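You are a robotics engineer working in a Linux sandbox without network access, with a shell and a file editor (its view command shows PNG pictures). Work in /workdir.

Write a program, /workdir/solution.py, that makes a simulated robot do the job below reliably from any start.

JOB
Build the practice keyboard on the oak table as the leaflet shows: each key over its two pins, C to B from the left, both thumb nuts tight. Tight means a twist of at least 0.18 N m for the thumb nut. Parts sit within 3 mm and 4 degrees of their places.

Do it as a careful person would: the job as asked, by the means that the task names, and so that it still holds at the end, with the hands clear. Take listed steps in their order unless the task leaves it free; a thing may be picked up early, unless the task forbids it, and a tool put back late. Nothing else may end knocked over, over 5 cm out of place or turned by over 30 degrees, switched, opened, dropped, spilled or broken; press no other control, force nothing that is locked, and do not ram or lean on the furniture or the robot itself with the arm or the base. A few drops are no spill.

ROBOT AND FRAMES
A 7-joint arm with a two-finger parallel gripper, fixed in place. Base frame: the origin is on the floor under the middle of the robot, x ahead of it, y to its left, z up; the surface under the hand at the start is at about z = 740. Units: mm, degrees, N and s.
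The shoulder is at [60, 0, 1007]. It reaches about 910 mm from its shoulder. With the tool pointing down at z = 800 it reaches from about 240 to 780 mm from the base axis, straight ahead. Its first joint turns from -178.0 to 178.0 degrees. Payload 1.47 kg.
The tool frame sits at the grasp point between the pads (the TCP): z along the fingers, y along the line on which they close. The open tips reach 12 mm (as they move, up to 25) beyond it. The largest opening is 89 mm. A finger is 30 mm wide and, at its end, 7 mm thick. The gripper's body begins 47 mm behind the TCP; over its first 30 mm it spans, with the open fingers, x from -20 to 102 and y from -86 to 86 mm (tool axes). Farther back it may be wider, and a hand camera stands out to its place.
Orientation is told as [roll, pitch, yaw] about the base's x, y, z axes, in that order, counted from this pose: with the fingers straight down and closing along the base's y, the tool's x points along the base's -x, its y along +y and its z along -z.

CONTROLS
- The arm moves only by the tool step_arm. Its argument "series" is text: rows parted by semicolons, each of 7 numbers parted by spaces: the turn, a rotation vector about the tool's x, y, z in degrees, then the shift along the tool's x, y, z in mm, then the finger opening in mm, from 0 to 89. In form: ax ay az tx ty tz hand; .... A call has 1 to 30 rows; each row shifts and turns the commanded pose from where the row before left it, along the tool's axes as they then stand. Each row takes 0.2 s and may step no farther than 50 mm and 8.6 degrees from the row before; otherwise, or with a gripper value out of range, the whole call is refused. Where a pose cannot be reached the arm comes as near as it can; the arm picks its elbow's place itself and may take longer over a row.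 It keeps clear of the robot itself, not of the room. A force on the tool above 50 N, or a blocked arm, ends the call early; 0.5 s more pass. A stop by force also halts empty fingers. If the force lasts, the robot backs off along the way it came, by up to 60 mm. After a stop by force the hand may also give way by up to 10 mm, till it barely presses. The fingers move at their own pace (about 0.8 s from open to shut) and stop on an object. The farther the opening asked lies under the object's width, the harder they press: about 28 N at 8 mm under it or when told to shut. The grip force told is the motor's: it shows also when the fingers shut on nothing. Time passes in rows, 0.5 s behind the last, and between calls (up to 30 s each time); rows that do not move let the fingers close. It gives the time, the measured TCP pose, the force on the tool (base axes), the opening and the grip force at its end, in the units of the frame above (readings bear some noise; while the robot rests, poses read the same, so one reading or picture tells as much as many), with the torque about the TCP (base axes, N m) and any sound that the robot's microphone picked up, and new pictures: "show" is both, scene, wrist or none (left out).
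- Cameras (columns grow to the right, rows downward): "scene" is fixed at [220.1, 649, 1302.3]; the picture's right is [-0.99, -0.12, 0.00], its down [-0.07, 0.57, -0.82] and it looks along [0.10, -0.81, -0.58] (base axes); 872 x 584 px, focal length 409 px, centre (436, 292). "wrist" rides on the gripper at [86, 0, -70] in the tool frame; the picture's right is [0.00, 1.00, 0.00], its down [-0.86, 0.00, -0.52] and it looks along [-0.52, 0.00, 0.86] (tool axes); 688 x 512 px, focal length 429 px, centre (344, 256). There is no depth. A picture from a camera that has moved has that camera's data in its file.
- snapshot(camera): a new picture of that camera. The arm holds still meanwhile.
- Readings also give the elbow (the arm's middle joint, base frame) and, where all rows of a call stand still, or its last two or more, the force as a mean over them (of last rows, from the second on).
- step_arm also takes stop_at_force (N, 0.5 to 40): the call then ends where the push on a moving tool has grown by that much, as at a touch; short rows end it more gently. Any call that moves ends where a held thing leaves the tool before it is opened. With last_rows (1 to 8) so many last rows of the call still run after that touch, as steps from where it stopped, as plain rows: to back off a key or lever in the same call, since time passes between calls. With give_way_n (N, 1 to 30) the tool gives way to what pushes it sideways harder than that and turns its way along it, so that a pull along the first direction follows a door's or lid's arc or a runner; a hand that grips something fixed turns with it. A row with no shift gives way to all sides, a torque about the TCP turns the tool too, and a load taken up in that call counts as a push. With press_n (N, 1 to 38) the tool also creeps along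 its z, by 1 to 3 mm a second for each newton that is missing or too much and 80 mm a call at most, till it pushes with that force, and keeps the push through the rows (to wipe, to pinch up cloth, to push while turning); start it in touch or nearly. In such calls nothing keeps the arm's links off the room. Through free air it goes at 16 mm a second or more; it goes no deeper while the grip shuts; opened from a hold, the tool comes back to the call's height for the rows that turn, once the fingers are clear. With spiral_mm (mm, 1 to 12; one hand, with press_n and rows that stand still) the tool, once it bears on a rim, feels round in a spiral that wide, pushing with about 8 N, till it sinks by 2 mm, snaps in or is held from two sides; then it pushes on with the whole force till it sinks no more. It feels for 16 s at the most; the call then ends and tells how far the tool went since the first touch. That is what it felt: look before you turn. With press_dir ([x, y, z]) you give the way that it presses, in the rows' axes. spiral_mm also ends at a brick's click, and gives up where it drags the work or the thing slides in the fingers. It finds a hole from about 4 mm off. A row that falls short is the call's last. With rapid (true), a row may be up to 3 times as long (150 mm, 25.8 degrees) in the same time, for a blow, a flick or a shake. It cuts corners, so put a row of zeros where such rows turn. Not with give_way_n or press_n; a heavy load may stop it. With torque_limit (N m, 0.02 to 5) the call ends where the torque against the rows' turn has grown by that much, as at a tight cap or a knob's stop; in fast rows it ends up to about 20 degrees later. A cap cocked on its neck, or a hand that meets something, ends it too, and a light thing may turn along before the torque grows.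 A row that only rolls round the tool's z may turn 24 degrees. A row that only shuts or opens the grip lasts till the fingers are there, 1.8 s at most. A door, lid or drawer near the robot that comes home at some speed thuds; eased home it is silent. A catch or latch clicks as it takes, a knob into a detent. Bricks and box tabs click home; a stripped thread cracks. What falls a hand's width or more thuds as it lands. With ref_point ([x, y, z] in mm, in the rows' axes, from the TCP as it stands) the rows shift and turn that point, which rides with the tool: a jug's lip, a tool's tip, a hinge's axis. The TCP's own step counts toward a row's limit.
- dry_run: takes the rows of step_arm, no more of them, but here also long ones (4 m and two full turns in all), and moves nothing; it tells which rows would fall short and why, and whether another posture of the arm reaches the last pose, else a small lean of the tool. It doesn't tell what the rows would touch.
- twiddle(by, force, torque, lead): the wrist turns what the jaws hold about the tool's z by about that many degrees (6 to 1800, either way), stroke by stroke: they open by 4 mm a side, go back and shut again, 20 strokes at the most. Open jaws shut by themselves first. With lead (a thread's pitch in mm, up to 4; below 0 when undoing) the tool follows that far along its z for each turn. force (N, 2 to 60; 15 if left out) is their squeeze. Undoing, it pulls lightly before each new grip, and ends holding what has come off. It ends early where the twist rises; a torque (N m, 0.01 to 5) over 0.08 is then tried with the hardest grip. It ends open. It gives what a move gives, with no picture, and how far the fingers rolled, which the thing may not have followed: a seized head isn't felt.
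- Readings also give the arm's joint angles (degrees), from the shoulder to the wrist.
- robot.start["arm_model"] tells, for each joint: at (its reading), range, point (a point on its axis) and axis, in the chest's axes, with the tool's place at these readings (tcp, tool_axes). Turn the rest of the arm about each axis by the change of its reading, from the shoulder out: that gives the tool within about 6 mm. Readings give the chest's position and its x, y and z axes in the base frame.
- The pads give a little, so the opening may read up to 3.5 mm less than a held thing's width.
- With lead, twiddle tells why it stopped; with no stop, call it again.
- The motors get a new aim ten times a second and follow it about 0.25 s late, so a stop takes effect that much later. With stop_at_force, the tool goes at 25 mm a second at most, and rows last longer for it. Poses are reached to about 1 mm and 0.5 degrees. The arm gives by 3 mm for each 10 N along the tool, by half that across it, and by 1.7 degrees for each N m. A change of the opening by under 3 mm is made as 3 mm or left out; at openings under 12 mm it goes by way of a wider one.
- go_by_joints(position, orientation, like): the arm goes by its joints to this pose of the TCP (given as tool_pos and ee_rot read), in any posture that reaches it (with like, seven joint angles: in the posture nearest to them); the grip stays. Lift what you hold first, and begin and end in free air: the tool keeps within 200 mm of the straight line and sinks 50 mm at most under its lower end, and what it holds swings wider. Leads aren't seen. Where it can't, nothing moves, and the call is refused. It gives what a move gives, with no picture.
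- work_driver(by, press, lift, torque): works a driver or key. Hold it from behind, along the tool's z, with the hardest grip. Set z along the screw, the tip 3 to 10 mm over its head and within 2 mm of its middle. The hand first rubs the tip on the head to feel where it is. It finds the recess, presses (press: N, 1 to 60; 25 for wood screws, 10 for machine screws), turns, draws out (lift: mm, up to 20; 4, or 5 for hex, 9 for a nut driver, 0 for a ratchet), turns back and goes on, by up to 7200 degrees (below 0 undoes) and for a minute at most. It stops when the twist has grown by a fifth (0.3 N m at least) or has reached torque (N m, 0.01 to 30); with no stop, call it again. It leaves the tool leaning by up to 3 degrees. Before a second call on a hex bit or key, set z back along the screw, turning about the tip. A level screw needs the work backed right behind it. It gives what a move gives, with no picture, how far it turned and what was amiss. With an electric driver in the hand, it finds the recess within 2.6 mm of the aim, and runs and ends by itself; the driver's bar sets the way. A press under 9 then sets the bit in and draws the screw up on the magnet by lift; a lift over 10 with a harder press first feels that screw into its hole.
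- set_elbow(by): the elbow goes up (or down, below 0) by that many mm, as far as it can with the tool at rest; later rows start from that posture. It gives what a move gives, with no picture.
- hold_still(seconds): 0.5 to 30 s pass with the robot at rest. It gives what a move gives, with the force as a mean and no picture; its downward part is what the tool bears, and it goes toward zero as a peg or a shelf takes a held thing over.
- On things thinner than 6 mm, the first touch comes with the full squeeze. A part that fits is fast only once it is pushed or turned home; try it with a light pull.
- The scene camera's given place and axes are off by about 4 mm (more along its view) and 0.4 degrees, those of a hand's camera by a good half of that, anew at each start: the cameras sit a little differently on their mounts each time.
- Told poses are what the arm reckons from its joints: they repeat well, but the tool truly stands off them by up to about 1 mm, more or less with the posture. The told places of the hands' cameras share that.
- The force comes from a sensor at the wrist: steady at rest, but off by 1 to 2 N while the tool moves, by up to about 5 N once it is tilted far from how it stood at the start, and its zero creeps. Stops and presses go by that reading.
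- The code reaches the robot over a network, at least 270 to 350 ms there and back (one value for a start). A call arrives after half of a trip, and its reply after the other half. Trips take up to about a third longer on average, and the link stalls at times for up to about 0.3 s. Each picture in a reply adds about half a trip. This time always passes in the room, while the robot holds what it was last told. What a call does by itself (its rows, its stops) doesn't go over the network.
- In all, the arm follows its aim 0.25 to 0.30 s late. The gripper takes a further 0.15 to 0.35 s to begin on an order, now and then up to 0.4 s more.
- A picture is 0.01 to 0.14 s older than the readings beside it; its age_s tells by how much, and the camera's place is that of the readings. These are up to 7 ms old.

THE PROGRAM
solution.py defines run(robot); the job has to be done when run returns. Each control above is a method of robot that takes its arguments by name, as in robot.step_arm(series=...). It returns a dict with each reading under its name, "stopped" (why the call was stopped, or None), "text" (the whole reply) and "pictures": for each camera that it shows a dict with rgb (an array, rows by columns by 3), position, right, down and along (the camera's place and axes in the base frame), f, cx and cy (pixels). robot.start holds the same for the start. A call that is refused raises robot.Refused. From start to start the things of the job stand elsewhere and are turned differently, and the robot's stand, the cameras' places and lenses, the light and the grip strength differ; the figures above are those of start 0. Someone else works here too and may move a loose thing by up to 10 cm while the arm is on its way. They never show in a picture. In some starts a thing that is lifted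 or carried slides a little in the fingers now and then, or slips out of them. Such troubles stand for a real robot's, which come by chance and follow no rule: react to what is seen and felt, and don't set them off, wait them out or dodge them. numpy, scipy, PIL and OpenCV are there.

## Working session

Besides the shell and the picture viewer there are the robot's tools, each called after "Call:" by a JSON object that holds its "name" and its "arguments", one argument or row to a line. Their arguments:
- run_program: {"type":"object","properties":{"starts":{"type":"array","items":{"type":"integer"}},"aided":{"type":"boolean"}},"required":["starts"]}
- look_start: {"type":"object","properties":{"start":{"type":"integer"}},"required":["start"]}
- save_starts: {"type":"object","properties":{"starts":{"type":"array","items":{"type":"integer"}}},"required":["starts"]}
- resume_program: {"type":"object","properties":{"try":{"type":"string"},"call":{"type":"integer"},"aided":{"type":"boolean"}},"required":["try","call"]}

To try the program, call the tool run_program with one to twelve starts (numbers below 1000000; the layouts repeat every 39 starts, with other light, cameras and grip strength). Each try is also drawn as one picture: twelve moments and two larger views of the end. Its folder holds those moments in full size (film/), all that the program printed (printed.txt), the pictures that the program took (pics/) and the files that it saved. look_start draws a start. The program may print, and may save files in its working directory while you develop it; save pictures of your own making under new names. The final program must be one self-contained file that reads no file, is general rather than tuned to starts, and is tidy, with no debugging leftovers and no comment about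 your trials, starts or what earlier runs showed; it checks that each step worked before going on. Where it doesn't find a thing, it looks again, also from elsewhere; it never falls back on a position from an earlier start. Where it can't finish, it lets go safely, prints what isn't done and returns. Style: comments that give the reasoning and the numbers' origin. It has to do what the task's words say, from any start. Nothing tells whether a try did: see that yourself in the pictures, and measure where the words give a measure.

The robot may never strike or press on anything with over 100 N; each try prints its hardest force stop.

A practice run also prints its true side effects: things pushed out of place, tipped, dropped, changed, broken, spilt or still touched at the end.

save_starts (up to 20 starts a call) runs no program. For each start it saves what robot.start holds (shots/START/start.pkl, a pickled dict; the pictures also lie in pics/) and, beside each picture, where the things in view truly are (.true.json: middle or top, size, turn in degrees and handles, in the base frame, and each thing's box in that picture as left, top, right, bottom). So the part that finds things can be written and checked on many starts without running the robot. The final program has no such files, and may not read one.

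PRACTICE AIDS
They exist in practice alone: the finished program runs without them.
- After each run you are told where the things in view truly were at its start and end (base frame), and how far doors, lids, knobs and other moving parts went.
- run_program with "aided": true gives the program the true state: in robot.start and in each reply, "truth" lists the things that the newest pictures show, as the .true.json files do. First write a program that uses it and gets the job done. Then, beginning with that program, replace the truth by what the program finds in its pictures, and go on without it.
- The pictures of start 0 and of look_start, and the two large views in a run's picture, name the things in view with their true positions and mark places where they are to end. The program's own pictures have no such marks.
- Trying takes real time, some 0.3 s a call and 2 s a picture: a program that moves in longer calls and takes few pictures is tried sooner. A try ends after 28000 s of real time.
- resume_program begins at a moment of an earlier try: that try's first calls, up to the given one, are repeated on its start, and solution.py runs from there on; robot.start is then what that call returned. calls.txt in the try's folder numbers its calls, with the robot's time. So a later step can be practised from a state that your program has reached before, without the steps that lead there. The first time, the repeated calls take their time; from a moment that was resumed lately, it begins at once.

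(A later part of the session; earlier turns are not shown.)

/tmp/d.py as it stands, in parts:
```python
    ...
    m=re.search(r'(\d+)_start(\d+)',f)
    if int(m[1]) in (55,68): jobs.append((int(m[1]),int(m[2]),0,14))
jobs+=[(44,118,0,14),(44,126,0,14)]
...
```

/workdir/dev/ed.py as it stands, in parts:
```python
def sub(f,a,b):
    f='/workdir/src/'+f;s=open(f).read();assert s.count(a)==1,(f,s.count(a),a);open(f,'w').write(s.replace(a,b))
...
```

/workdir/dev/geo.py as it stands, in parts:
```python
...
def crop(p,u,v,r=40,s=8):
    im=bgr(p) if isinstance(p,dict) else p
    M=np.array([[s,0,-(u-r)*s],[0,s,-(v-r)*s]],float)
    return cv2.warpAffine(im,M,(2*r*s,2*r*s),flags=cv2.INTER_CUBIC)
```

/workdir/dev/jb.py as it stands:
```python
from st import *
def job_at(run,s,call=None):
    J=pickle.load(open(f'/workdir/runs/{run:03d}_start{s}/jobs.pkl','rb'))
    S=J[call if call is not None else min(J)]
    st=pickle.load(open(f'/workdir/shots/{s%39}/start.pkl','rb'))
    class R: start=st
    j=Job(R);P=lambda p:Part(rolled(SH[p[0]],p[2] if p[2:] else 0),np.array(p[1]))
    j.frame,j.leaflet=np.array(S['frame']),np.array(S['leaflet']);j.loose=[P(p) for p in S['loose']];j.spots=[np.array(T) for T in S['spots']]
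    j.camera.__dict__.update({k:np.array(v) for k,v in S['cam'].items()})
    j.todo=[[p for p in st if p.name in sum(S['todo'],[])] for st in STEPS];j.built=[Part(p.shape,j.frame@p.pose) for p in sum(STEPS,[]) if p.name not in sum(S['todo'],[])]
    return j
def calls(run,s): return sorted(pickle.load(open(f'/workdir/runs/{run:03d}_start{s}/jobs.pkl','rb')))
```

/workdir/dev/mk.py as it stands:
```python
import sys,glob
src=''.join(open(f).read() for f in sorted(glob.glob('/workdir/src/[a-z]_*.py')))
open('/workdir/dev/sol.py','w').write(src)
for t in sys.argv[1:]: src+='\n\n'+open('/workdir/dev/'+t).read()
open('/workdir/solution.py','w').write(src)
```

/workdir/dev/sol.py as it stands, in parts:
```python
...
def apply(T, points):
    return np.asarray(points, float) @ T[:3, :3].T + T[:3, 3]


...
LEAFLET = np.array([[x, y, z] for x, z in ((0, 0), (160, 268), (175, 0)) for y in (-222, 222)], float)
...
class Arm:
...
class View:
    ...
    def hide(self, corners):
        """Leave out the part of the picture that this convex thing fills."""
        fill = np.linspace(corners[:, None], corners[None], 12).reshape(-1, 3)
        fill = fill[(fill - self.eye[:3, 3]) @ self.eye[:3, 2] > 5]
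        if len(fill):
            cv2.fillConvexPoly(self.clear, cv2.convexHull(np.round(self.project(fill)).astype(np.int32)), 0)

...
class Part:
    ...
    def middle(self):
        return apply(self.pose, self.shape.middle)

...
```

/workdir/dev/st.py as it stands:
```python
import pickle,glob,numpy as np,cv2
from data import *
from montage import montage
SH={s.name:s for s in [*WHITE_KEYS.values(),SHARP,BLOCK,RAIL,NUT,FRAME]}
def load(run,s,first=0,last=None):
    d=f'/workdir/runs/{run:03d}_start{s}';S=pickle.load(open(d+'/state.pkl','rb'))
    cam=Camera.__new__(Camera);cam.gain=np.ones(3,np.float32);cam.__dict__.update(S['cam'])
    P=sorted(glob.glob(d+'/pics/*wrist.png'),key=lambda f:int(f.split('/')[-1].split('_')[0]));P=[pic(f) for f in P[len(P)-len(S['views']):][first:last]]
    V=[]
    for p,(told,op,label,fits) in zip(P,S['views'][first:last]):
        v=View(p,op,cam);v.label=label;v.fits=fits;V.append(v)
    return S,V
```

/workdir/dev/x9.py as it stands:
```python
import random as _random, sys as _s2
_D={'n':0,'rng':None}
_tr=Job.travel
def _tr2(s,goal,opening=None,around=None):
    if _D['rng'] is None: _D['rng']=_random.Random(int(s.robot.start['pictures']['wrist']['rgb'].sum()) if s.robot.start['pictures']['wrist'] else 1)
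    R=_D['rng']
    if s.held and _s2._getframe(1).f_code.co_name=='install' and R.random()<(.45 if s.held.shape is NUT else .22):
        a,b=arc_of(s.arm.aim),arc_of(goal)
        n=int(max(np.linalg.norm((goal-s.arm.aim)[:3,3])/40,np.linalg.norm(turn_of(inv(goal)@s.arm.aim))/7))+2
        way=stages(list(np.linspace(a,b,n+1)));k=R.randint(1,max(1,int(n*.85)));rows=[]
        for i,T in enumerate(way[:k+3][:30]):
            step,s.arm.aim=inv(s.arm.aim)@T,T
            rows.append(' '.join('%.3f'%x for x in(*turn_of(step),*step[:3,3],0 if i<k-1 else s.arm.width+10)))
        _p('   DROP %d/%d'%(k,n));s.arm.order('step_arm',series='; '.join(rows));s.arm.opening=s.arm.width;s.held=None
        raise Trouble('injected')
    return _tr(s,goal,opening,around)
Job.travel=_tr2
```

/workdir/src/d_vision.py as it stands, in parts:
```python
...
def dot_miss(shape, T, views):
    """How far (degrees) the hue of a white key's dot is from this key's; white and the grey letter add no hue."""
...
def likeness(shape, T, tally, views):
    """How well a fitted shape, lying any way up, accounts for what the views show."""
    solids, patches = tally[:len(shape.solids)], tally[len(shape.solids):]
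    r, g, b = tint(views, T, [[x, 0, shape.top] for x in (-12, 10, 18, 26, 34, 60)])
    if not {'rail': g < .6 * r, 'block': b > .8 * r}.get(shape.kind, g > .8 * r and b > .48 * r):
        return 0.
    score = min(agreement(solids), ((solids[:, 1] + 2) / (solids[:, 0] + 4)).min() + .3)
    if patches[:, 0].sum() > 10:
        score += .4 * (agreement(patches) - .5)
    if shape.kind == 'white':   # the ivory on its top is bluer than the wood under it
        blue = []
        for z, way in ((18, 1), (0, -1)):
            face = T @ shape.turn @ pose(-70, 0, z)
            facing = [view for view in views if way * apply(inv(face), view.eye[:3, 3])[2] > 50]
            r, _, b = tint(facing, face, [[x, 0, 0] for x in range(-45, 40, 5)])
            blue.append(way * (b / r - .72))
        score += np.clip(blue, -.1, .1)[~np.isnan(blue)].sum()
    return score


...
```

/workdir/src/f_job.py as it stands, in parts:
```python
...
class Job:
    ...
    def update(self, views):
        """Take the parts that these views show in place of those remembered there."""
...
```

```bash
cd /workdir/dev; export PYTHONPATH=.:$PYTHONPATH; grep -E "^#11(4|5|6)|^==" ../runs/068_start17/trace.txt | tail -28 | cut -c1-130; tail -22 ../runs/068_start17/calls.txt; cat > x11.py <<'EOF'
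_unf=Arm.unfold;_once=[1]
Arm.unfold=lambda s:_once.pop() if _once else _unf(s)
EOF
python res.py 68 17 1147 x11.py
```

```text
== right thumb nut at call 843
== right thumb nut at call 883
== left thumb nut at call 912
== left thumb nut at call 950
== right thumb nut at call 1007
== right thumb nut at call 1067
#1140 t2386  move<put_down<lay_aside (-123.71 -173.77 80.39 | -1.64 -60.00 -179.90) F 0.1 -0.8 -0.1 M 0.04 0.02 0.1 w 33.1 0.0 q -
#1141 t2389  grip<travel<overlook (-123.57 -174.05 80.09 | -1.64 -60.00 -179.90) F 0.1 -0.7 -0.2 M 0.04 0.01 0.09 w 88.8 0.1 q -33
#1142 t2406  grip<let_go<recover (-123.50 -173.98 80.19 | -1.64 -60.00 -179.90) F 0.2 -0.7 -0.2 M 0.04 0.03 0.11 w 88.8 0.0 q -33 
#1143 t2407  rise<let_go<recover (-164.09 -172.96 103.49 | -1.64 -60.00 -179.90) F 0.1 -0.6 0.0 M 0.02 0.03 0.09 w 88.8 0.1 q -43 
#1144 t2424  grip<let_go<recover (-163.81 -173.10 103.29 | -1.64 -60.00 -179.90) F 0.1 -0.4 0.0 M 0.01 0.02 0.07 w 88.8 0.0 q -43 
#1145 t2425  rise<let_go<recover (-183.32 -172.10 115.19 | -1.54 -60.00 -179.90) F 0.4 -0.2 -0.3 M 0.02 0.02 0.08 w 88.8 0.1 q -49
#1146 t2441  grip<let_go<recover (-183.11 -172.31 114.99 | -1.64 -60.10 -179.90) F 0.5 -0.1 -0.3 M 0.0 0.02 0.07 w 88.8 0.1 q -49 
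#1147 t2442  rise<let_go<recover (-193.72 -172.45 121.09 | -1.64 -60.10 -179.90) F 0.2 -0.1 -0.2 M 0.0 0.01 0.05 w 88.8 0.2 q -53 
== right thumb nut at call 1147
#1148 t2459  grip<travel<take (-193.65 -172.52 120.79 | -1.64 -60.10 -179.90) F 0.2 -0.1 -0.2 M 0.0 0.02 0.05 w 49.9 0.0 q -53 39 
#1149 t2465  grip<let_go<recover (-193.65 -172.52 120.79 | -1.64 -60.10 -179.90) F 0.3 -0.1 -0.1 M -0.02 0.03 0.05 w 58.0 0.1 q -5
#1150 t2466  rise<let_go<recover (-198.74 -172.09 122.99 | -1.64 -60.00 -179.90) F 0.5 -0.2 -0.2 M 0.0 0.04 0.08 w 58.0 0.0 q -54 
#1151 t2468  grip<travel<overlook (-198.52 -172.16 122.99 | -1.64 -60.10 -179.90) F 0.4 -0.1 -0.1 M -0.01 0.03 0.07 w 88.8 0.0 q -
#1152 t2485  grip<let_go<recover (-198.52 -172.16 122.99 | -1.64 -60.10 -179.90) F 0.5 -0.2 -0.1 M 0.0 0.05 0.08 w 88.8 0.1 q -54 
#1153 t2486  rise<let_go<recover (-201.00 -172.23 125.19 | -1.54 -60.10 -179.90) F 0.4 -0.4 -0.4 M 0.04 0.0 0.09 w 88.8 0.0 q -56 
#1154 t2503  grip<let_go<recover (-201.42 -172.23 124.89 | -1.64 -60.10 -179.90) F 0.2 -0.3 -0.4 M 0.04 0.0 0.07 w 88.8 0.1 q -56 
#1155 t2504  rise<let_go<recover (-202.27 -172.23 126.09 | -1.64 -60.10 -179.90) F 0.8 -0.3 -0.5 M 0.04 0.03 0.13 w 88.8 0.1 q -56
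== right thumb nut at call 1155
#1156 t2522  grip<travel<take (-202.20 -172.16 126.09 | -1.64 -60.10 -179.90) F 0.8 -0.2 -0.5 M 0.04 0.03 0.12 w 49.9 0.1 q -56 37
#1157 t2528  grip<let_go<withdraw (-202.27 -172.23 126.09 | -1.64 -60.10 -179.90) F 0.8 -0.3 -0.4 M 0.03 0.04 0.12 w 58.0 0.1 q -5
#1158 t2529  rise<let_go<withdraw (-202.98 -172.65 126.09 | -1.64 -60.10 -179.90) F 0.5 -0.1 -0.1 M -0.01 0.04 0.08 w 58.0 0.0 q -
#1159 t2531  move<withdraw (-203.76 -171.59 206.09 | -1.54 -60.00 180.00) F 0.1 -0.3 -0.1 M 0.0 0.02 0.06 w 58.0 0.2 q -91 28 99 1
1131 2381.9 s step_arm
1132 2383.9 s step_arm
1133 2386.2 s step_arm
1134 2388.7 s step_arm
1135 2405.7 s step_arm
1136 2407.4 s step_arm
1137 2423.5 s step_arm
1138 2424.8 s step_arm
1139 2441.0 s step_arm
1140 2442.1 s step_arm
1141 2458.6 s step_arm
1142 2465.0 s step_arm
1143 2466.1 s step_arm
1144 2468.2 s step_arm
1145 2485.0 s step_arm
1146 2486.1 s step_arm
1147 2503.2 s step_arm
1148 2504.3 s step_arm
1149 2521.6 s step_arm
1150 2527.8 s step_arm
1151 2528.9 s step_arm
1152 2531.0 s step_arm
```

Call:
{"name": "resume_program", "arguments": {
  "try": "runs/068_start17",
  "call": 1133
}}

```text
start 17: the program ran to its end; ended at 2658 s after 84 calls; force stops 0; side effects: none; picture: runs/069_start17/film.png
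truly, at the start (base frame, mm): red dot key middle [249.0, 637.0, 749.0], turned 45.0 degrees; orange dot key middle [380.0, 774.0, 749.0], turned 49.0 degrees; yellow dot key middle [130.0, 546.0, 749.0], turned 44.0 degrees; green dot key middle [298.0, 672.0, 749.0], turned 42.0 degrees; blue dot key middle [201.0, 548.0, 749.0], turned 45.0 degrees; purple dot key middle [340.0, 709.0, 749.0], turned 46.0 degrees; pink dot key middle [252.0, 575.0, 749.0], turned 44.0 degrees; sharp key middle [516.0, 142.0, 755.0], turned -129.0 degrees; sharp key middle [543.0, 176.0, 755.0], turned -132.0 degrees; sharp key middle [588.0, 218.0, 755.0], turned -136.0 degrees; sharp key middle [619.0, 228.0, 755.0], turned -135.0 degrees; sharp key middle [664.0, 235.0, 755.0], turned 48.0 degrees; end block middle [701.0, 269.0, 756.0], turned -138.0 degrees; end block middle [760.0, 315.0, 756.0], turned -136.0 degrees; key rail middle [337.0, 325.0, 747.0], turned -42.0 degrees; thumb nut middle [632.0, 64.0, 747.0], turned -138.0 degrees
truly, at the end (base frame, mm): red dot key middle [429.0, 487.0, 778.0], turned -45.0 degrees; orange dot key middle [445.0, 470.0, 778.0], turned -45.0 degrees; yellow dot key middle [462.0, 454.0, 778.0], turned -45.0 degrees; green dot key middle [478.0, 437.0, 778.0], turned -45.0 degrees; blue dot key middle [495.0, 421.0, 778.0], turned -45.0 degrees; purple dot key middle [513.0, 405.0, 778.0], turned -45.0 degrees; pink dot key middle [529.0, 387.0, 777.0], turned -45.0 degrees; sharp key middle [454.0, 498.0, 784.0], turned -45.0 degrees; sharp key middle [474.0, 478.0, 784.0], turned -45.0 degrees; sharp key middle [503.0, 449.0, 784.0], turned -46.0 degrees; sharp key middle [522.0, 431.0, 784.0], turned -46.0 degrees; sharp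 key middle [545.0, 317.0, 746.0], turned 132.0 degrees; end block middle [411.0, 506.0, 773.0], turned -45.0 degrees; end block middle [632.0, 198.0, 756.0], turned -131.0 degrees; key rail middle [486.0, 443.0, 799.0], turned -45.0 degrees; thumb nut middle [555.0, 375.0, 807.0], turned -110.0 degrees
The keyboard is built.
```

```bash
cd /workdir/runs; ls 069_start17 069_start17/film; grep -v -E "snapshot" 069_start17/trace.txt | cut -c1-200 | head -40; grep -E "TROUBLE" 069_start17/trace.txt | cut -c1-160
```

```text
069_start17:
calls.txt
film
film.png
jobs.pkl
pics
printed.txt
solution.py
state.pkl
trace.txt

069_start17/film:
00_0s.png
01_79s.png
02_130s.png
03_262s.png
04_410s.png
05_707s.png
06_879s.png
07_1200s.png
08_1478s.png
09_2022s.png
10_2365s.png
11_2658s.png
== right thumb nut at call 1147
#1148 t2219  grip<travel<take (-123.93 -173.55 78.69 | -1.34 -60.30 -179.90) F 0.2 -0.4 -0.1 M 0.01 0.01 0.07 w 49.9 0.1 q -33 50 52 147 -9 -48 -44
#1149 t2227  travel<take<fetch (-123.29 -173.63 300.59 | -1.34 -60.20 179.90) F -0.1 -0.2 -0.1 M 0.0 -0.02 0.03 w 49.9 0.1 q -90 26 115 148 -8 -12 -20
#1150 t2230 go_by_joints unfold<travel<take (-180.71 -181.51 330.59 | -0.04 -0.00 -0.10) F -0.3 -0.4 0.0 M 0.06 -0.02 0.01 w 49.9 0.1 q -83 0 108 100 0 80 -20
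#1151 t2234 go_by_joints travel<take<fetch (-23.73 -176.38 124.59 | -1.74 -0.00 0.10) F -0.2 -0.4 -0.4 M 0.04 -0.01 0.02 w 49.9 0.1 q 29 35 0 83 0 60 -13
   fit thumb nut sight<take<fetch (-23.64 -175.97 0.49 | -1.55 -0.00 -0.00) moved [-0.  0.  0.] [0. 0. 0.] [[48, 0], [24, 0]]
#1153 t2239 go_by_joints travel<sight_from_sides<take (-23.45 -175.82 144.69 | 178.46 0.00 0.20) F 0.2 -0.4 0.2 M 0.04 0.06 0.01 w 49.9 0.1 q 30 34 0 82 0 62 166
   fit thumb nut sight<sight_from_sides<take (-23.64 -175.97 0.49 | -1.55 -0.00 -0.00) moved [-0.  0.  0.] [0. 0. 0.] [[48, 0], [24, 0]]
#1155 t2246 go_by_joints travel<sight_from_sides<take (-23.73 -175.96 144.79 | 88.36 -0.10 -0.00) F -0.3 -0.3 -0.2 M 0.03 -0.03 0.01 w 49.9 0.0 q 27 34 2 82 -1 63 -102
   fit thumb nut sight<sight_from_sides<take (-23.64 -175.97 0.49 | -1.55 -0.00 -0.00) moved [-0.  0.  0.] [0. 0. 0.] [[48, 0], [24, 0]]
#1157 t2251 go_by_joints travel<sight_from_sides<take (-23.73 -175.81 144.59 | -91.74 -0.00 0.00) F -0.1 -0.2 -0.2 M 0.02 0.0 0.02 w 49.9 0.1 q 30 34 -1 82 0 62 76
   fit thumb nut sight<sight_from_sides<take (-23.64 -175.97 0.49 | -1.55 -0.00 -0.00) moved [-0.  0.  0.] [0. 0. 0.] [[48, 0], [24, 0]]
   !! TROUBLE the thumb nut is not where it was take<fetch<install
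#1159 t2254  grip<let_go<recover (-23.80 -175.89 144.49 | -91.64 -0.00 0.00) F -0.1 -0.2 -0.2 M 0.01 0.0 0.01 w 58.0 0.1 q 30 34 -1 82 0 62 76
#1160 t2255  rise<let_go<recover (-23.80 -175.89 144.49 | -91.64 -0.00 0.00) F -0.1 -0.3 -0.1 M 0.03 0.01 0.02 w 58.0 0.0 q 30 34 -1 82 0 62 76
#1161 t2257  grip<travel<overlook (-23.80 -175.89 144.49 | -91.64 -0.00 0.00) F -0.1 -0.3 -0.1 M 0.02 0.01 0.01 w 88.8 0.1 q 30 34 -1 82 0 62 76
#1162 t2259 go_by_joints travel<overlook<look_at (-127.17 -258.19 325.39 | -26.04 -31.00 -0.20) F 0.0 -0.1 -0.2 M -0.01 0.01 0.03 w 88.8 0.1 q 16 -6 2 119 0 35 0
#1164 t2262 go_by_joints travel<overlook<look_at (45.84 -194.53 322.69 | -15.04 -36.30 -0.20) F 0.0 -0.5 0.0 M 0.03 0.01 0.06 w 88.8 0.1 q 29 18 0 92 0 32 0
#1166 t2264 go_by_joints travel<overlook<look_at (-71.31 -52.89 324.89 | -4.24 -31.20 -0.10) F 0.4 -0.4 -0.1 M 0.03 0.06 0.06 w 88.8 0.1 q 33 -6 6 120 1 35 0
#1168 t2266 go_by_joints travel<overlook<look_at (-185.70 -132.22 293.09 | -15.14 -31.10 -0.10) F 0.3 0.0 -0.1 M -0.02 0.04 0.03 w 88.8 0.1 q 29 -24 0 142 0 31 0
   parts 1 end(631,198,-41)0.95
   tumbled views [4, 5, 6, 7]
== right thumb nut at call 1169
#1170 t2281  grip<travel<take (-185.70 -132.22 292.89 | -15.04 -31.00 -0.10) F 0.3 -0.2 -0.4 M 0.0 0.03 0.04 w 49.9 0.0 q 29 -24 0 142 0 31 0
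#1171 t2284 go_by_joints travel<take<shift (-19.06 -60.35 183.09 | 90.26 -1.90 -0.10) F 0.0 -0.3 -0.3 M 0.02 0.03 0.01 w 49.9 0.0 q 38 29 2 84 0 66 -95
   fit thumb nut sight<take<shift (-18.96 -57.09 61.32 | 0.23 0.01 1.77) moved [ 0.32 -0.05  0.  ] [-0.   -0.    0.23] [[48, 43], [24, 24]]
#1173 t2286  move<close_on<take (-19.41 -59.57 137.59 | 90.16 -1.90 -0.10) F 0.2 -0.5 -0.2 M 0.05 0.05 0.01 w 34.0 0.1 q 37 31 2 88 0 60 -95
#1174 t2287  move<close_on<take (-19.20 -58.51 124.19 | 90.16 -1.90 -0.10) F 0.0 -0.7 0.1 M 0.09 0.02 0.01 w 34.0 0.0 q 37 32 2 89 0 58 -95
#1175 t2291  feel<close_on<take (-19.20 -57.94 86.89 | 90.16 -1.90 -0.10) F 0.6 -0.7 -0.3 M 0.08 0.1 0.01 w 34.0 0.1 q 37 35 3 90 0 53 -95
#1176 t2293  grip<close_on<take (-19.12 -58.01 87.39 | 90.16 -1.90 -0.10) F 0.4 -0.5 -0.1 M 0.06 0.08 0.02 w 25.6 27.7 q 37 35 3 90 0 53 -95
#1177 t2294  move<lift<shift (-19.05 -57.80 127.19 | 90.16 -1.90 -0.10) F 0.4 -0.8 -0.5 M 0.09 0.08 0.01 w 25.6 27.7 q 39 32 1 88 1 58 -95
#1178 t2296  move<lift<shift (-18.77 -59.78 183.39 | 90.16 -1.90 -0.10) F 0.0 -0.5 -0.7 M 0.06 0.02 0.01 w 25.6 27.9 q 38 29 1 84 1 66 -95
#1179 t2300 go_by_joints travel<carry_to<shift (-23.45 -175.39 182.89 | -91.44 0.10 0.00) F -0.3 -0.5 -0.7 M 0.04 -0.02 0.01 w 25.6 28.2 q 30 32 0 78 0 68 76
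#1180 t2307  carry_to<shift<fetch (-23.94 -176.03 50.49 | -91.34 0.10 0.00) F -0.2 -0.4 -0.4 M 0.02 -0.01 0.01 w 25.6 28.3 q 30 41 0 86 0 51 75
#1181 t2311  feel<put_down<shift (-23.73 -176.10 25.99 | -91.34 0.10 0.00) F 0.2 -0.2 0.4 M 0.03 0.01 0.02 w 25.6 28.5 q 30 44 0 87 0 48 75 stopped in row 14: the force on the tool changed by as much 
#1182 t2313  grip<put_down<shift (-23.80 -176.03 26.09 | -91.34 0.10 0.00) F 0.1 -0.4 0.1 M 0.05 0.03 0.01 w 33.1 0.0 q 30 44 0 87 0 48 75
#1183 t2315  move<put_down<shift (-24.37 -176.17 122.29 | -91.34 0.10 0.10) F -0.3 -0.3 0.1 M 0.03 -0.03 0.01 w 33.6 0.0 q 30 35 0 84 0 59 75
#1184 t2318  grip<travel<overlook (-24.30 -176.10 121.89 | -91.34 0.10 0.00) F -0.3 -0.4 0.1 M 0.03 -0.03 0.01 w 88.8 0.0 q 30 36 0 84 0 59 75
#1185 t2320 go_by_joints travel<overlook<look_at (-127.10 -258.55 325.49 | -26.34 -31.10 0.20) F 0.1 0.0 -0.1 M -0.02 0.03 0.02 w 88.8 0.0 q 16 -6 2 119 0 35 0
#1187 t2322 go_by_joints travel<overlook<look_at (46.33 -194.74 323.49 | -15.24 -36.40 0.00) F 0.0 -0.4 0.0 M 0.04 0.03 0.08 w 88.8 0.1 q 29 18 0 92 0 32 0
   !! TROUBLE the thumb nut is not where it was take<fetch<install
```

View /workdir/runs/069_start17/film.png

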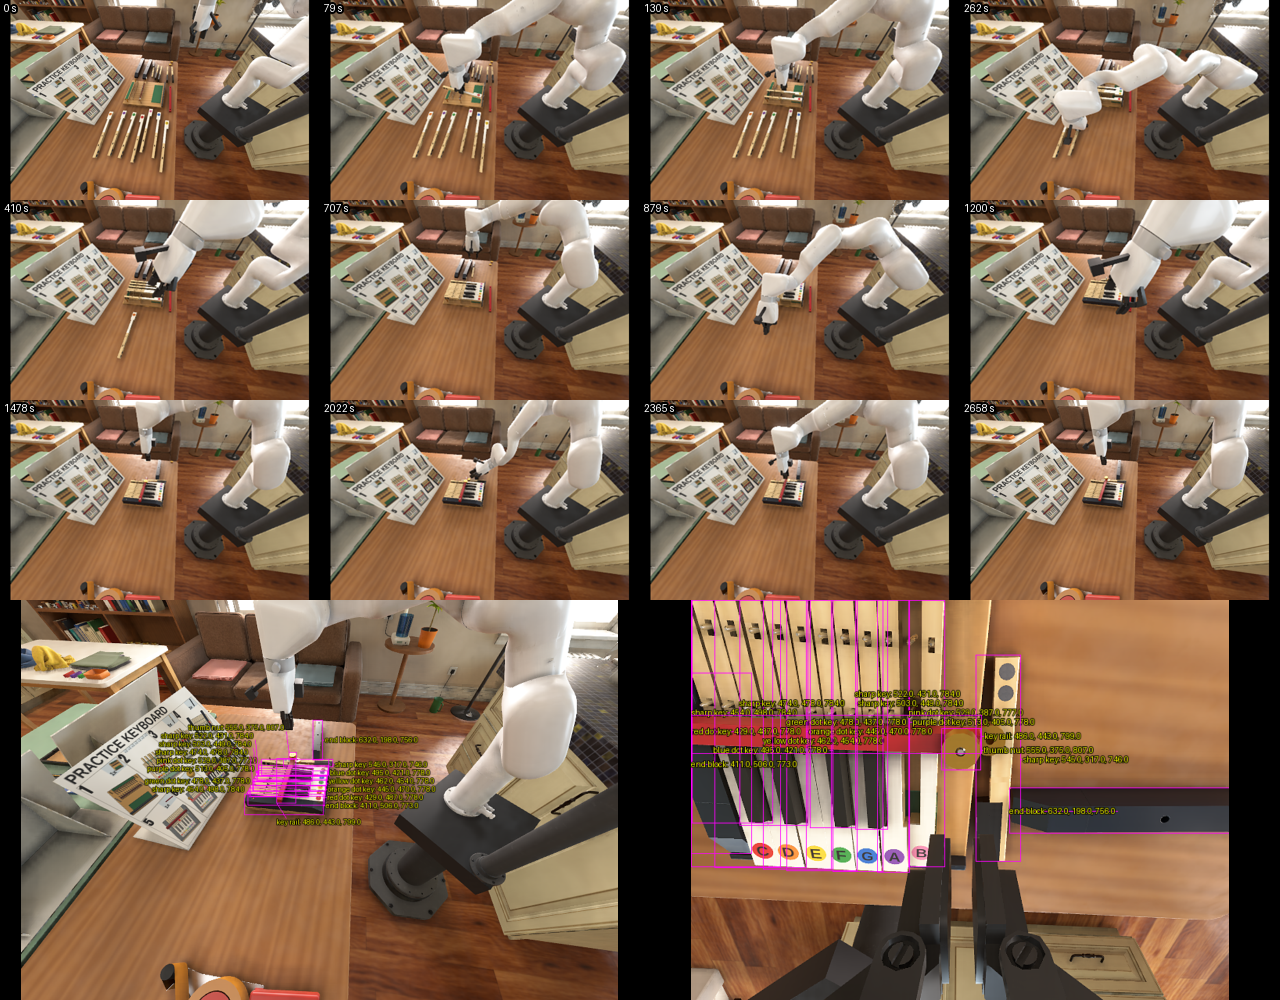

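```bash
cd /workdir/dev; export PYTHONPATH=.:$PYTHONPATH; python mk.py; cat > /tmp/d2.py <<'EOF'
from jb import *
import time
for first,last,call in ((58,67,251),(68,72,298),(80,89,327),(111,120,412)):
    S,V=load(68,10,first,last)
    for v in V: v.hide(apply(S['leaflet'],LEAFLET))
    j=job_at(68,10,call);j.loose=[p for p in j.loose if p.shape.kind!='white' or p.shape.name[0] not in 'DE']
    j.update(V)
    print(first,[(p.shape.name,p.shape.quarters,p.middle.round()[:2].tolist(),round(p.score,2)) for p in j.loose if p.shape.kind=='white'],flush=True)
EOF
timeout 280 python /tmp/d2.py; sed -i 's/in (55,68)/in (44,55,68)/; s/^jobs+=.*$//' /tmp/d.py; timeout 290 python /tmp/d.py | awk '{n=0; for(i=5;i<=NF;i+=2) n++; printf "%s%s%s %d;  ", $1,$2,$3,n}'
```

```text
58 [('B key', 0, [152.0, 527.0], np.float64(0.74)), ('A key', 0, [176.0, 571.0], np.float64(1.27)), ('G key', 1, [419.0, 402.0], np.float64(1.17))]
68 [('B key', 0, [152.0, 526.0], np.float64(0.85)), ('A key', 3, [236.0, 586.0], np.float64(1.23)), ('G key', 0, [176.0, 571.0], np.float64(1.05))]
80 [('G key', 3, [236.0, 587.0], np.float64(1.15))]
111 [('A key', 3, [236.0, 585.0], 1.0), ('G key', 2, [176.0, 572.0], np.float64(1.04))]
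(68,10,58, 1;  (68,10,68, 1;  (68,10,80, 0;  (68,10,93, 0;  (68,10,111, 0;  (44,117,0, 7;  (44,118,0, 7;  (44,119,0, 7;  (44,120,0, 7;  (44,121,0, 7;  (44,122,0, 7;  (44,123,0, 7;  (44,124,0, 7;  (44,125,0, 7;  (44,126,0, 7;  (44,127,0, 7;  (44,128,0, 6;  (55,1001,0, 7;  (55,1002,0, 7;  (55,1007,0, 7;  (55,1013,0, 7;  (55,1023,0, 7;  (55,1028,0, 7;  (55,1050,0, 7;  (55,1052,0, 7;  (55,1056,0, 7;  (55,1064,0, 6;  (55,1082,0, 7;  (55,1094,0, 7;  (68,10,0, 7;  (68,17,0, 7;  (68,24,0, 6;  (68,3,0, 7;  (68,31,0, 7;  (68,38,0, 7;  
```

```bash
cd /workdir/dev; export PYTHONPATH=.:$PYTHONPATH; cat > /tmp/e.py <<'EOF'
from ed import *
sub('d_vision.py','''    if shape.kind == 'white':   # the ivory on its top is bluer than the wood under it
        blue = []
''','''    if shape.kind == 'white':   # its top has the dot, and its ivory is bluer than the wood under it
        if not shape.quarters and dot_miss(shape, T, views) > 60:
            return 0.
        blue = []
''')
EOF
python /tmp/e.py; python mk.py; timeout 400 python /tmp/d2.py; python mk.py x9.py trace.py
```

```text
58 [('B key', 0, [152.0, 527.0], np.float64(0.74)), ('G key', 1, [419.0, 402.0], np.float64(1.17))]
68 [('B key', 0, [152.0, 526.0], np.float64(0.85)), ('A key', 3, [236.0, 586.0], np.float64(1.23)), ('G key', 2, [176.0, 571.0], np.float64(0.98))]
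80 [('G key', 3, [236.0, 587.0], np.float64(1.15))]
111 [('A key', 3, [236.0, 585.0], 1.0), ('G key', 2, [176.0, 572.0], np.float64(1.04))]
```

Call:
{"name": "run_program", "arguments": {
  "starts": [10,17,5,12,26,33]
}}

```text
start 10: the program ran to its end; ended at 2774 s after 1217 calls; force stops 0; side effects: none; picture: runs/070_start10/film.png
truly, at the start (base frame, mm): red dot key middle [180.0, 576.0, 749.0], turned 45.0 degrees; orange dot key middle [299.0, 658.0, 749.0], turned 45.0 degrees; yellow dot key middle [86.0, 430.0, 749.0], turned 44.0 degrees; green dot key middle [241.0, 591.0, 749.0], turned 47.0 degrees; blue dot key middle [113.0, 488.0, 749.0], turned 42.0 degrees; purple dot key middle [261.0, 637.0, 749.0], turned 44.0 degrees; pink dot key middle [148.0, 525.0, 749.0], turned 43.0 degrees; sharp key middle [452.0, 65.0, 755.0], turned -127.0 degrees; sharp key middle [515.0, 82.0, 755.0], turned -136.0 degrees; sharp key middle [524.0, 122.0, 755.0], turned -135.0 degrees; sharp key middle [546.0, 158.0, 755.0], turned -135.0 degrees; sharp key middle [569.0, 201.0, 755.0], turned -145.0 degrees; end block middle [664.0, 194.0, 756.0], turned -134.0 degrees; end block middle [692.0, 259.0, 756.0], turned -136.0 degrees; key rail middle [269.0, 234.0, 747.0], turned -46.0 degrees; thumb nut middle [605.0, -21.0, 747.0], turned 53.0 degrees
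truly, at the end (base frame, mm): red dot key middle [359.0, 416.0, 778.0], turned -45.0 degrees; orange dot key middle [375.0, 399.0, 778.0], turned -46.0 degrees; yellow dot key middle [392.0, 384.0, 778.0], turned -46.0 degrees; green dot key middle [408.0, 366.0, 778.0], turned -45.0 degrees; blue dot key middle [425.0, 350.0, 778.0], turned -46.0 degrees; purple dot key middle [442.0, 333.0, 778.0], turned -45.0 degrees; pink dot key middle [458.0, 317.0, 778.0], turned -46.0 degrees; sharp key middle [383.0, 427.0, 784.0], turned -46.0 degrees; sharp key middle [404.0, 408.0, 784.0], turned -45.0 degrees; sharp key middle [432.0, 378.0, 784.0], turned -46.0 degrees; sharp key middle [451.0, 359.0, 784.0], turned -46.0 degrees; sharp key middle [470.0, 340.0, 784.0], turned -45.0 degrees; end block middle [339.0, 436.0, 773.0], turned -45.0 degrees; end block middle [478.0, 297.0, 773.0], turned -45.0 degrees; key rail middle [416.0, 372.0, 796.0], turned -45.0 degrees; thumb nut middle [484.0, 303.0, 810.0], turned -168.0 degrees
The keyboard is built.

start 17: the program ran to its end; ended at 2562 s after 1132 calls; force stops 0; side effects: none; picture: runs/070_start17/film.png
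truly, at the start (base frame, mm): red dot key middle [249.0, 637.0, 749.0], turned 45.0 degrees; orange dot key middle [380.0, 774.0, 749.0], turned 49.0 degrees; yellow dot key middle [130.0, 546.0, 749.0], turned 44.0 degrees; green dot key middle [298.0, 672.0, 749.0], turned 42.0 degrees; blue dot key middle [201.0, 548.0, 749.0], turned 45.0 degrees; purple dot key middle [340.0, 709.0, 749.0], turned 46.0 degrees; pink dot key middle [252.0, 575.0, 749.0], turned 44.0 degrees; sharp key middle [516.0, 142.0, 755.0], turned -129.0 degrees; sharp key middle [543.0, 176.0, 755.0], turned -132.0 degrees; sharp key middle [588.0, 218.0, 755.0], turned -136.0 degrees; sharp key middle [619.0, 228.0, 755.0], turned -135.0 degrees; sharp key middle [664.0, 235.0, 755.0], turned 48.0 degrees; end block middle [701.0, 269.0, 756.0], turned -138.0 degrees; end block middle [760.0, 315.0, 756.0], turned -136.0 degrees; key rail middle [337.0, 325.0, 747.0], turned -42.0 degrees; thumb nut middle [632.0, 64.0, 747.0], turned -138.0 degrees
truly, at the end (base frame, mm): red dot key middle [430.0, 486.0, 778.0], turned -44.0 degrees; orange dot key middle [446.0, 470.0, 778.0], turned -44.0 degrees; yellow dot key middle [462.0, 453.0, 778.0], turned -45.0 degrees; green dot key middle [479.0, 437.0, 778.0], turned -45.0 degrees; blue dot key middle [495.0, 420.0, 778.0], turned -45.0 degrees; purple dot key middle [512.0, 403.0, 778.0], turned -45.0 degrees; pink dot key middle [528.0, 387.0, 778.0], turned -45.0 degrees; sharp key middle [455.0, 498.0, 784.0], turned -44.0 degrees; sharp key middle [474.0, 478.0, 784.0], turned -45.0 degrees; sharp key middle [522.0, 430.0, 784.0], turned -46.0 degrees; sharp key middle [503.0, 449.0, 784.0], turned -46.0 degrees; sharp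 key middle [541.0, 411.0, 784.0], turned -45.0 degrees; end block middle [410.0, 506.0, 773.0], turned -45.0 degrees; end block middle [549.0, 368.0, 773.0], turned -45.0 degrees; key rail middle [486.0, 443.0, 796.0], turned -45.0 degrees; thumb nut middle [416.0, 512.0, 810.0], turned -77.0 degrees
The keyboard is built.

start 5: the program ran to its end; ended at 761 s after 344 calls; force stops 0; side effects: none; picture: runs/070_start5/film.png
truly, at the start (base frame, mm): red dot key middle [469.0, 267.0, 749.0], turned 2.0 degrees; orange dot key middle [638.0, 253.0, 749.0], turned -3.0 degrees; yellow dot key middle [327.0, 278.0, 749.0], turned 0.0 degrees; green dot key middle [523.0, 242.0, 749.0], turned 1.0 degrees; blue dot key middle [380.0, 240.0, 749.0], turned 0.0 degrees; purple dot key middle [590.0, 266.0, 749.0], turned 0.0 degrees; pink dot key middle [425.0, 245.0, 749.0], turned 0.0 degrees; sharp key middle [311.0, -270.0, 755.0], turned -177.0 degrees; sharp key middle [363.0, -293.0, 755.0], turned 177.0 degrees; sharp key middle [421.0, -302.0, 755.0], turned 0.0 degrees; sharp key middle [456.0, -267.0, 755.0], turned -176.0 degrees; sharp key middle [492.0, -276.0, 755.0], turned -180.0 degrees; end block middle [531.0, -298.0, 756.0], turned 180.0 degrees; end block middle [672.0, -301.0, 756.0], turned 165.0 degrees; key rail middle [331.0, -32.0, 747.0], turned -85.0 degrees; thumb nut middle [386.0, -438.0, 747.0], turned -73.0 degrees
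truly, at the end (base frame, mm): red dot key middle [498.0, 40.0, 778.0], turned -90.0 degrees; orange dot key middle [524.0, 37.0, 800.0], turned -94.0 degrees; yellow dot key middle [498.0, -7.0, 778.0], turned -90.0 degrees; green dot key middle [498.0, -30.0, 778.0], turned -90.0 degrees; blue dot key middle [498.0, -54.0, 778.0], turned -90.0 degrees; purple dot key middle [497.0, -77.0, 778.0], turned -90.0 degrees; pink dot key middle [498.0, -101.0, 778.0], turned -90.0 degrees; sharp key middle [311.0, -270.0, 755.0], turned -177.0 degrees; sharp key middle [363.0, -293.0, 755.0], turned 177.0 degrees; sharp key middle [421.0, -302.0, 755.0], turned 0.0 degrees; sharp key middle [456.0, -267.0, 755.0], turned -176.0 degrees; sharp key middle [492.0, -276.0, 755.0], turned -180.0 degrees; end block middle [531.0, -298.0, 756.0], turned 180.0 degrees; end block middle [672.0, -301.0, 756.0], turned 165.0 degrees; key rail middle [331.0, -32.0, 747.0], turned -85.0 degrees; thumb nut middle [386.0, -438.0, 747.0], turned -73.0 degrees
Stopped: no D key lies ready.  Not fitted: D key, C sharp, D sharp, F sharp, G sharp, A sharp, left end block, right end block, key rail, left thumb nut, right thumb nut

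start 12: the program ran to its end; ended at 2369 s after 985 calls; force stops 0; side effects: none; picture: runs/070_start12/film.png
truly, at the start (base frame, mm): red dot key middle [484.0, 235.0, 749.0], turned 4.0 degrees; orange dot key middle [730.0, 323.0, 749.0], turned 121.0 degrees; yellow dot key middle [334.0, 263.0, 749.0], turned 3.0 degrees; green dot key middle [545.0, 227.0, 749.0], turned 0.0 degrees; blue dot key middle [380.0, 245.0, 749.0], turned 0.0 degrees; purple dot key middle [584.0, 245.0, 749.0], turned 0.0 degrees; pink dot key middle [426.0, 233.0, 749.0], turned -1.0 degrees; sharp key middle [310.0, -263.0, 755.0], turned -179.0 degrees; sharp key middle [371.0, -259.0, 755.0], turned 178.0 degrees; sharp key middle [410.0, -263.0, 755.0], turned -175.0 degrees; sharp key middle [449.0, -276.0, 755.0], turned -180.0 degrees; sharp key middle [491.0, -272.0, 755.0], turned -179.0 degrees; end block middle [536.0, -296.0, 756.0], turned -176.0 degrees; end block middle [711.0, -320.0, 756.0], turned 95.0 degrees; key rail middle [312.0, 7.0, 747.0], turned -86.0 degrees; thumb nut middle [315.0, -433.0, 747.0], turned 138.0 degrees
truly, at the end (base frame, mm): red dot key middle [498.0, 41.0, 778.0], turned -90.0 degrees; orange dot key middle [498.0, 18.0, 778.0], turned -90.0 degrees; yellow dot key middle [497.0, -6.0, 778.0], turned -90.0 degrees; green dot key middle [498.0, -29.0, 778.0], turned -90.0 degrees; blue dot key middle [498.0, -52.0, 778.0], turned -90.0 degrees; purple dot key middle [498.0, -76.0, 778.0], turned -90.0 degrees; pink dot key middle [498.0, -100.0, 778.0], turned -90.0 degrees; sharp key middle [523.0, 32.0, 784.0], turned -91.0 degrees; sharp key middle [523.0, -91.0, 784.0], turned -91.0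 degrees; sharp key middle [524.0, 4.0, 784.0], turned -90.0 degrees; sharp key middle [523.0, -38.0, 784.0], turned -90.0 degrees; sharp key middle [525.0, -64.0, 784.0], turned -90.0 degrees; end block middle [498.0, -127.0, 773.0], turned -90.0 degrees; end block middle [498.0, 68.0, 773.0], turned -90.0 degrees; key rail middle [507.0, -29.0, 796.0], turned -90.0 degrees; thumb nut middle [506.0, 68.0, 810.0], turned -179.0 degrees
The keyboard is built.

start 26: the program ran to its end; ended at 2063 s after 1040 calls; force stops 0; side effects: none; picture: runs/070_start26/film.png
truly, at the start (base frame, mm): red dot key middle [487.0, 388.0, 749.0], turned 4.0 degrees; orange dot key middle [711.0, 477.0, 749.0], turned 177.0 degrees; yellow dot key middle [308.0, 392.0, 749.0], turned -12.0 degrees; green dot key middle [542.0, 400.0, 749.0], turned 0.0 degrees; blue dot key middle [379.0, 412.0, 749.0], turned -2.0 degrees; purple dot key middle [595.0, 430.0, 749.0], turned 4.0 degrees; pink dot key middle [429.0, 393.0, 749.0], turned 2.0 degrees; sharp key middle [283.0, -55.0, 755.0], turned -177.0 degrees; sharp key middle [334.0, -158.0, 755.0], turned 171.0 degrees; sharp key middle [401.0, -120.0, 755.0], turned 170.0 degrees; sharp key middle [452.0, -118.0, 755.0], turned 179.0 degrees; sharp key middle [498.0, -117.0, 755.0], turned -177.0 degrees; end block middle [548.0, -166.0, 756.0], turned -178.0 degrees; end block middle [625.0, -137.0, 756.0], turned 178.0 degrees; key rail middle [326.0, 123.0, 747.0], turned -88.0 degrees; thumb nut middle [359.0, -302.0, 747.0], turned 86.0 degrees
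truly, at the end (base frame, mm): red dot key middle [498.0, 191.0, 778.0], turned -90.0 degrees; orange dot key middle [498.0, 168.0, 778.0], turned -90.0 degrees; yellow dot key middle [497.0, 144.0, 778.0], turned -90.0 degrees; green dot key middle [498.0, 121.0, 778.0], turned -90.0 degrees; blue dot key middle [498.0, 97.0, 778.0], turned -90.0 degrees; purple dot key middle [498.0, 74.0, 778.0], turned -90.0 degrees; pink dot key middle [498.0, 50.0, 778.0], turned -90.0 degrees; sharp key middle [523.0, 182.0, 784.0], turned -91.0 degrees; sharp key middle [523.0, 154.0, 784.0], turned -90.0 degrees; sharp key middle [523.0, 112.0, 784.0], turned -90.0 degrees; sharp key middle [523.0, 85.0, 784.0], turned -90.0 degrees; sharp key middle [523.0, 59.0, 784.0], turned -90.0 degrees; end block middle [498.0, 219.0, 773.0], turned -90.0 degrees; end block middle [498.0, 23.0, 773.0], turned -90.0 degrees; key rail middle [507.0, 121.0, 796.0], turned -90.0 degrees; thumb nut middle [506.0, 218.0, 810.0], turned 135.0 degrees
Stopped: no thumb nut lies ready.  Not fitted: right thumb nut

start 33: the program ran to its end; ended at 1550 s after 896 calls; force stops 0; side effects: none; picture: runs/070_start33/film.png
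truly, at the start (base frame, mm): red dot key middle [235.0, 568.0, 749.0], turned -134.0 degrees; orange dot key middle [355.0, 789.0, 749.0], turned -144.0 degrees; yellow dot key middle [170.0, 425.0, 749.0], turned 43.0 degrees; green dot key middle [307.0, 570.0, 749.0], turned 48.0 degrees; blue dot key middle [180.0, 490.0, 749.0], turned 47.0 degrees; purple dot key middle [341.0, 649.0, 749.0], turned 57.0 degrees; pink dot key middle [243.0, 491.0, 749.0], turned 45.0 degrees; sharp key middle [560.0, 37.0, 755.0], turned -135.0 degrees; sharp key middle [549.0, 108.0, 755.0], turned -138.0 degrees; sharp key middle [587.0, 135.0, 755.0], turned -141.0 degrees; sharp key middle [627.0, 167.0, 755.0], turned -135.0 degrees; sharp key middle [640.0, 196.0, 755.0], turned -136.0 degrees; end block middle [713.0, 184.0, 756.0], turned -136.0 degrees; end block middle [839.0, 384.0, 756.0], turned 147.0 degrees; key rail middle [380.0, 217.0, 747.0], turned -46.0 degrees; thumb nut middle [629.0, -80.0, 747.0], turned -134.0 degrees
truly, at the end (base frame, mm): red dot key middle [429.0, 416.0, 778.0], turned -45.0 degrees; orange dot key middle [446.0, 399.0, 778.0], turned -45.0 degrees; yellow dot key middle [463.0, 383.0, 778.0], turned -45.0 degrees; green dot key middle [479.0, 366.0, 778.0], turned -45.0 degrees; blue dot key middle [495.0, 350.0, 778.0], turned -45.0 degrees; purple dot key middle [513.0, 333.0, 778.0], turned -45.0 degrees; pink dot key middle [529.0, 317.0, 778.0], turned -45.0 degrees; sharp key middle [474.0, 407.0, 784.0], turned -45.0 degrees; sharp key middle [454.0, 427.0, 784.0], turned -45.0 degrees; sharp key middle [503.0, 378.0, 784.0], turned -46.0 degrees; sharp key middle [522.0, 359.0, 784.0], turned -46.0 degrees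; sharp key middle [541.0, 341.0, 784.0], turned -45.0 degrees; end block middle [411.0, 436.0, 773.0], turned -45.0 degrees; end block middle [549.0, 298.0, 773.0], turned -45.0 degrees; key rail middle [485.0, 373.0, 796.0], turned -45.0 degrees; thumb nut middle [603.0, 292.0, 747.0], turned -59.0 degrees
Stopped: the thumb nut cannot be reached.  Not fitted: left thumb nut, right thumb nut
```

```bash
cd /workdir/runs; for s in 5 26 33; do echo == $s; grep -n -E "TROUBLE|DROP|tumbled|^== .*nut" 070_start$s/trace.txt | grep -v "found no way" | cut -c1-170 | tail -22; done; python - <<'EOF'
from PIL import Image
im=Image.new('RGB',(1200,1200))
for k,s in enumerate((5,26,33)):
    im.paste(Image.open(f'/workdir/runs/070_start{s}/film.png').crop((20,600,1220,1000)),(0,400*k))
im.save('/workdir/view/ends70.png')
EOF
```

```text
== 5
79:   DROP 13/16
81:   !! TROUBLE injected install<build
257:   !! TROUBLE no D key lies ready fetch<install<build
296:   !! TROUBLE no D key lies ready fetch<install<build
341:   !! TROUBLE no D key lies ready fetch<install<build
383:   !! TROUBLE no D key lies ready fetch<install<build
399:   !! TROUBLE the arm has fallen short travel<overlook<look_at
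428:   !! TROUBLE no D key lies ready fetch<install<build
== 26
1018:== left thumb nut at call 838
1053:== right thumb nut at call 869
1066:   DROP 1/9
1068:   !! TROUBLE injected install<build
1081:== right thumb nut at call 891
1094:   DROP 3/8
1096:   !! TROUBLE injected install<build
1132:== right thumb nut at call 933
1145:   DROP 3/5
1147:   !! TROUBLE injected install<build
1160:   tumbled views [210, 211, 212, 213]
1182:   tumbled views [214, 215, 216, 217, 218, 219, 220, 221, 222]
1183:== right thumb nut at call 974
1184:   !! TROUBLE no thumb nut lies ready fetch<install<build
1203:   tumbled views [223, 224, 225, 226]
1223:   tumbled views [227, 228, 229, 230, 231, 232, 233, 234, 235] (-56.81 -126.66 0.57 | -140.77 -0.00 -0.00) 0.76
1224:== right thumb nut at call 1006
1225:   !! TROUBLE the thumb nut cannot be reached fetch<install<build
1239:   tumbled views [236, 237, 238, 239] (-57.93 -123.66 0.57 | 29.51 0.00 0.00) 0.63
1263:   tumbled views [240, 241, 242, 243, 244, 245, 246, 247, 248]
1264:== right thumb nut at call 1037
1265:   !! TROUBLE no thumb nut lies ready fetch<install<build
== 33
754:== left thumb nut at call 615
767:   DROP 2/8
769:   !! TROUBLE injected install<build
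803:== right thumb nut at call 656
816:   DROP 4/9
818:   !! TROUBLE injected install<build
831:== right thumb nut at call 678
867:   DROP 3/4
869:   !! TROUBLE injected install<build
903:== left thumb nut at call 740
904:   !! TROUBLE the thumb nut cannot be reached fetch<install<build
942:== left thumb nut at call 772
950:   !! TROUBLE the fingers met something at the thumb nut close_on<take<shift
982:== right thumb nut at call 807
983:   !! TROUBLE the thumb nut cannot be reached fetch<install<build
995:   tumbled views [199, 200, 201, 202]
1015:== right thumb nut at call 835
1016:   !! TROUBLE the thumb nut cannot be reached fetch<install<build
1049:== left thumb nut at call 864
1050:   !! TROUBLE the thumb nut cannot be reached fetch<install<build
1083:== left thumb nut at call 893
1084:   !! TROUBLE the thumb nut cannot be reached fetch<install<build
```

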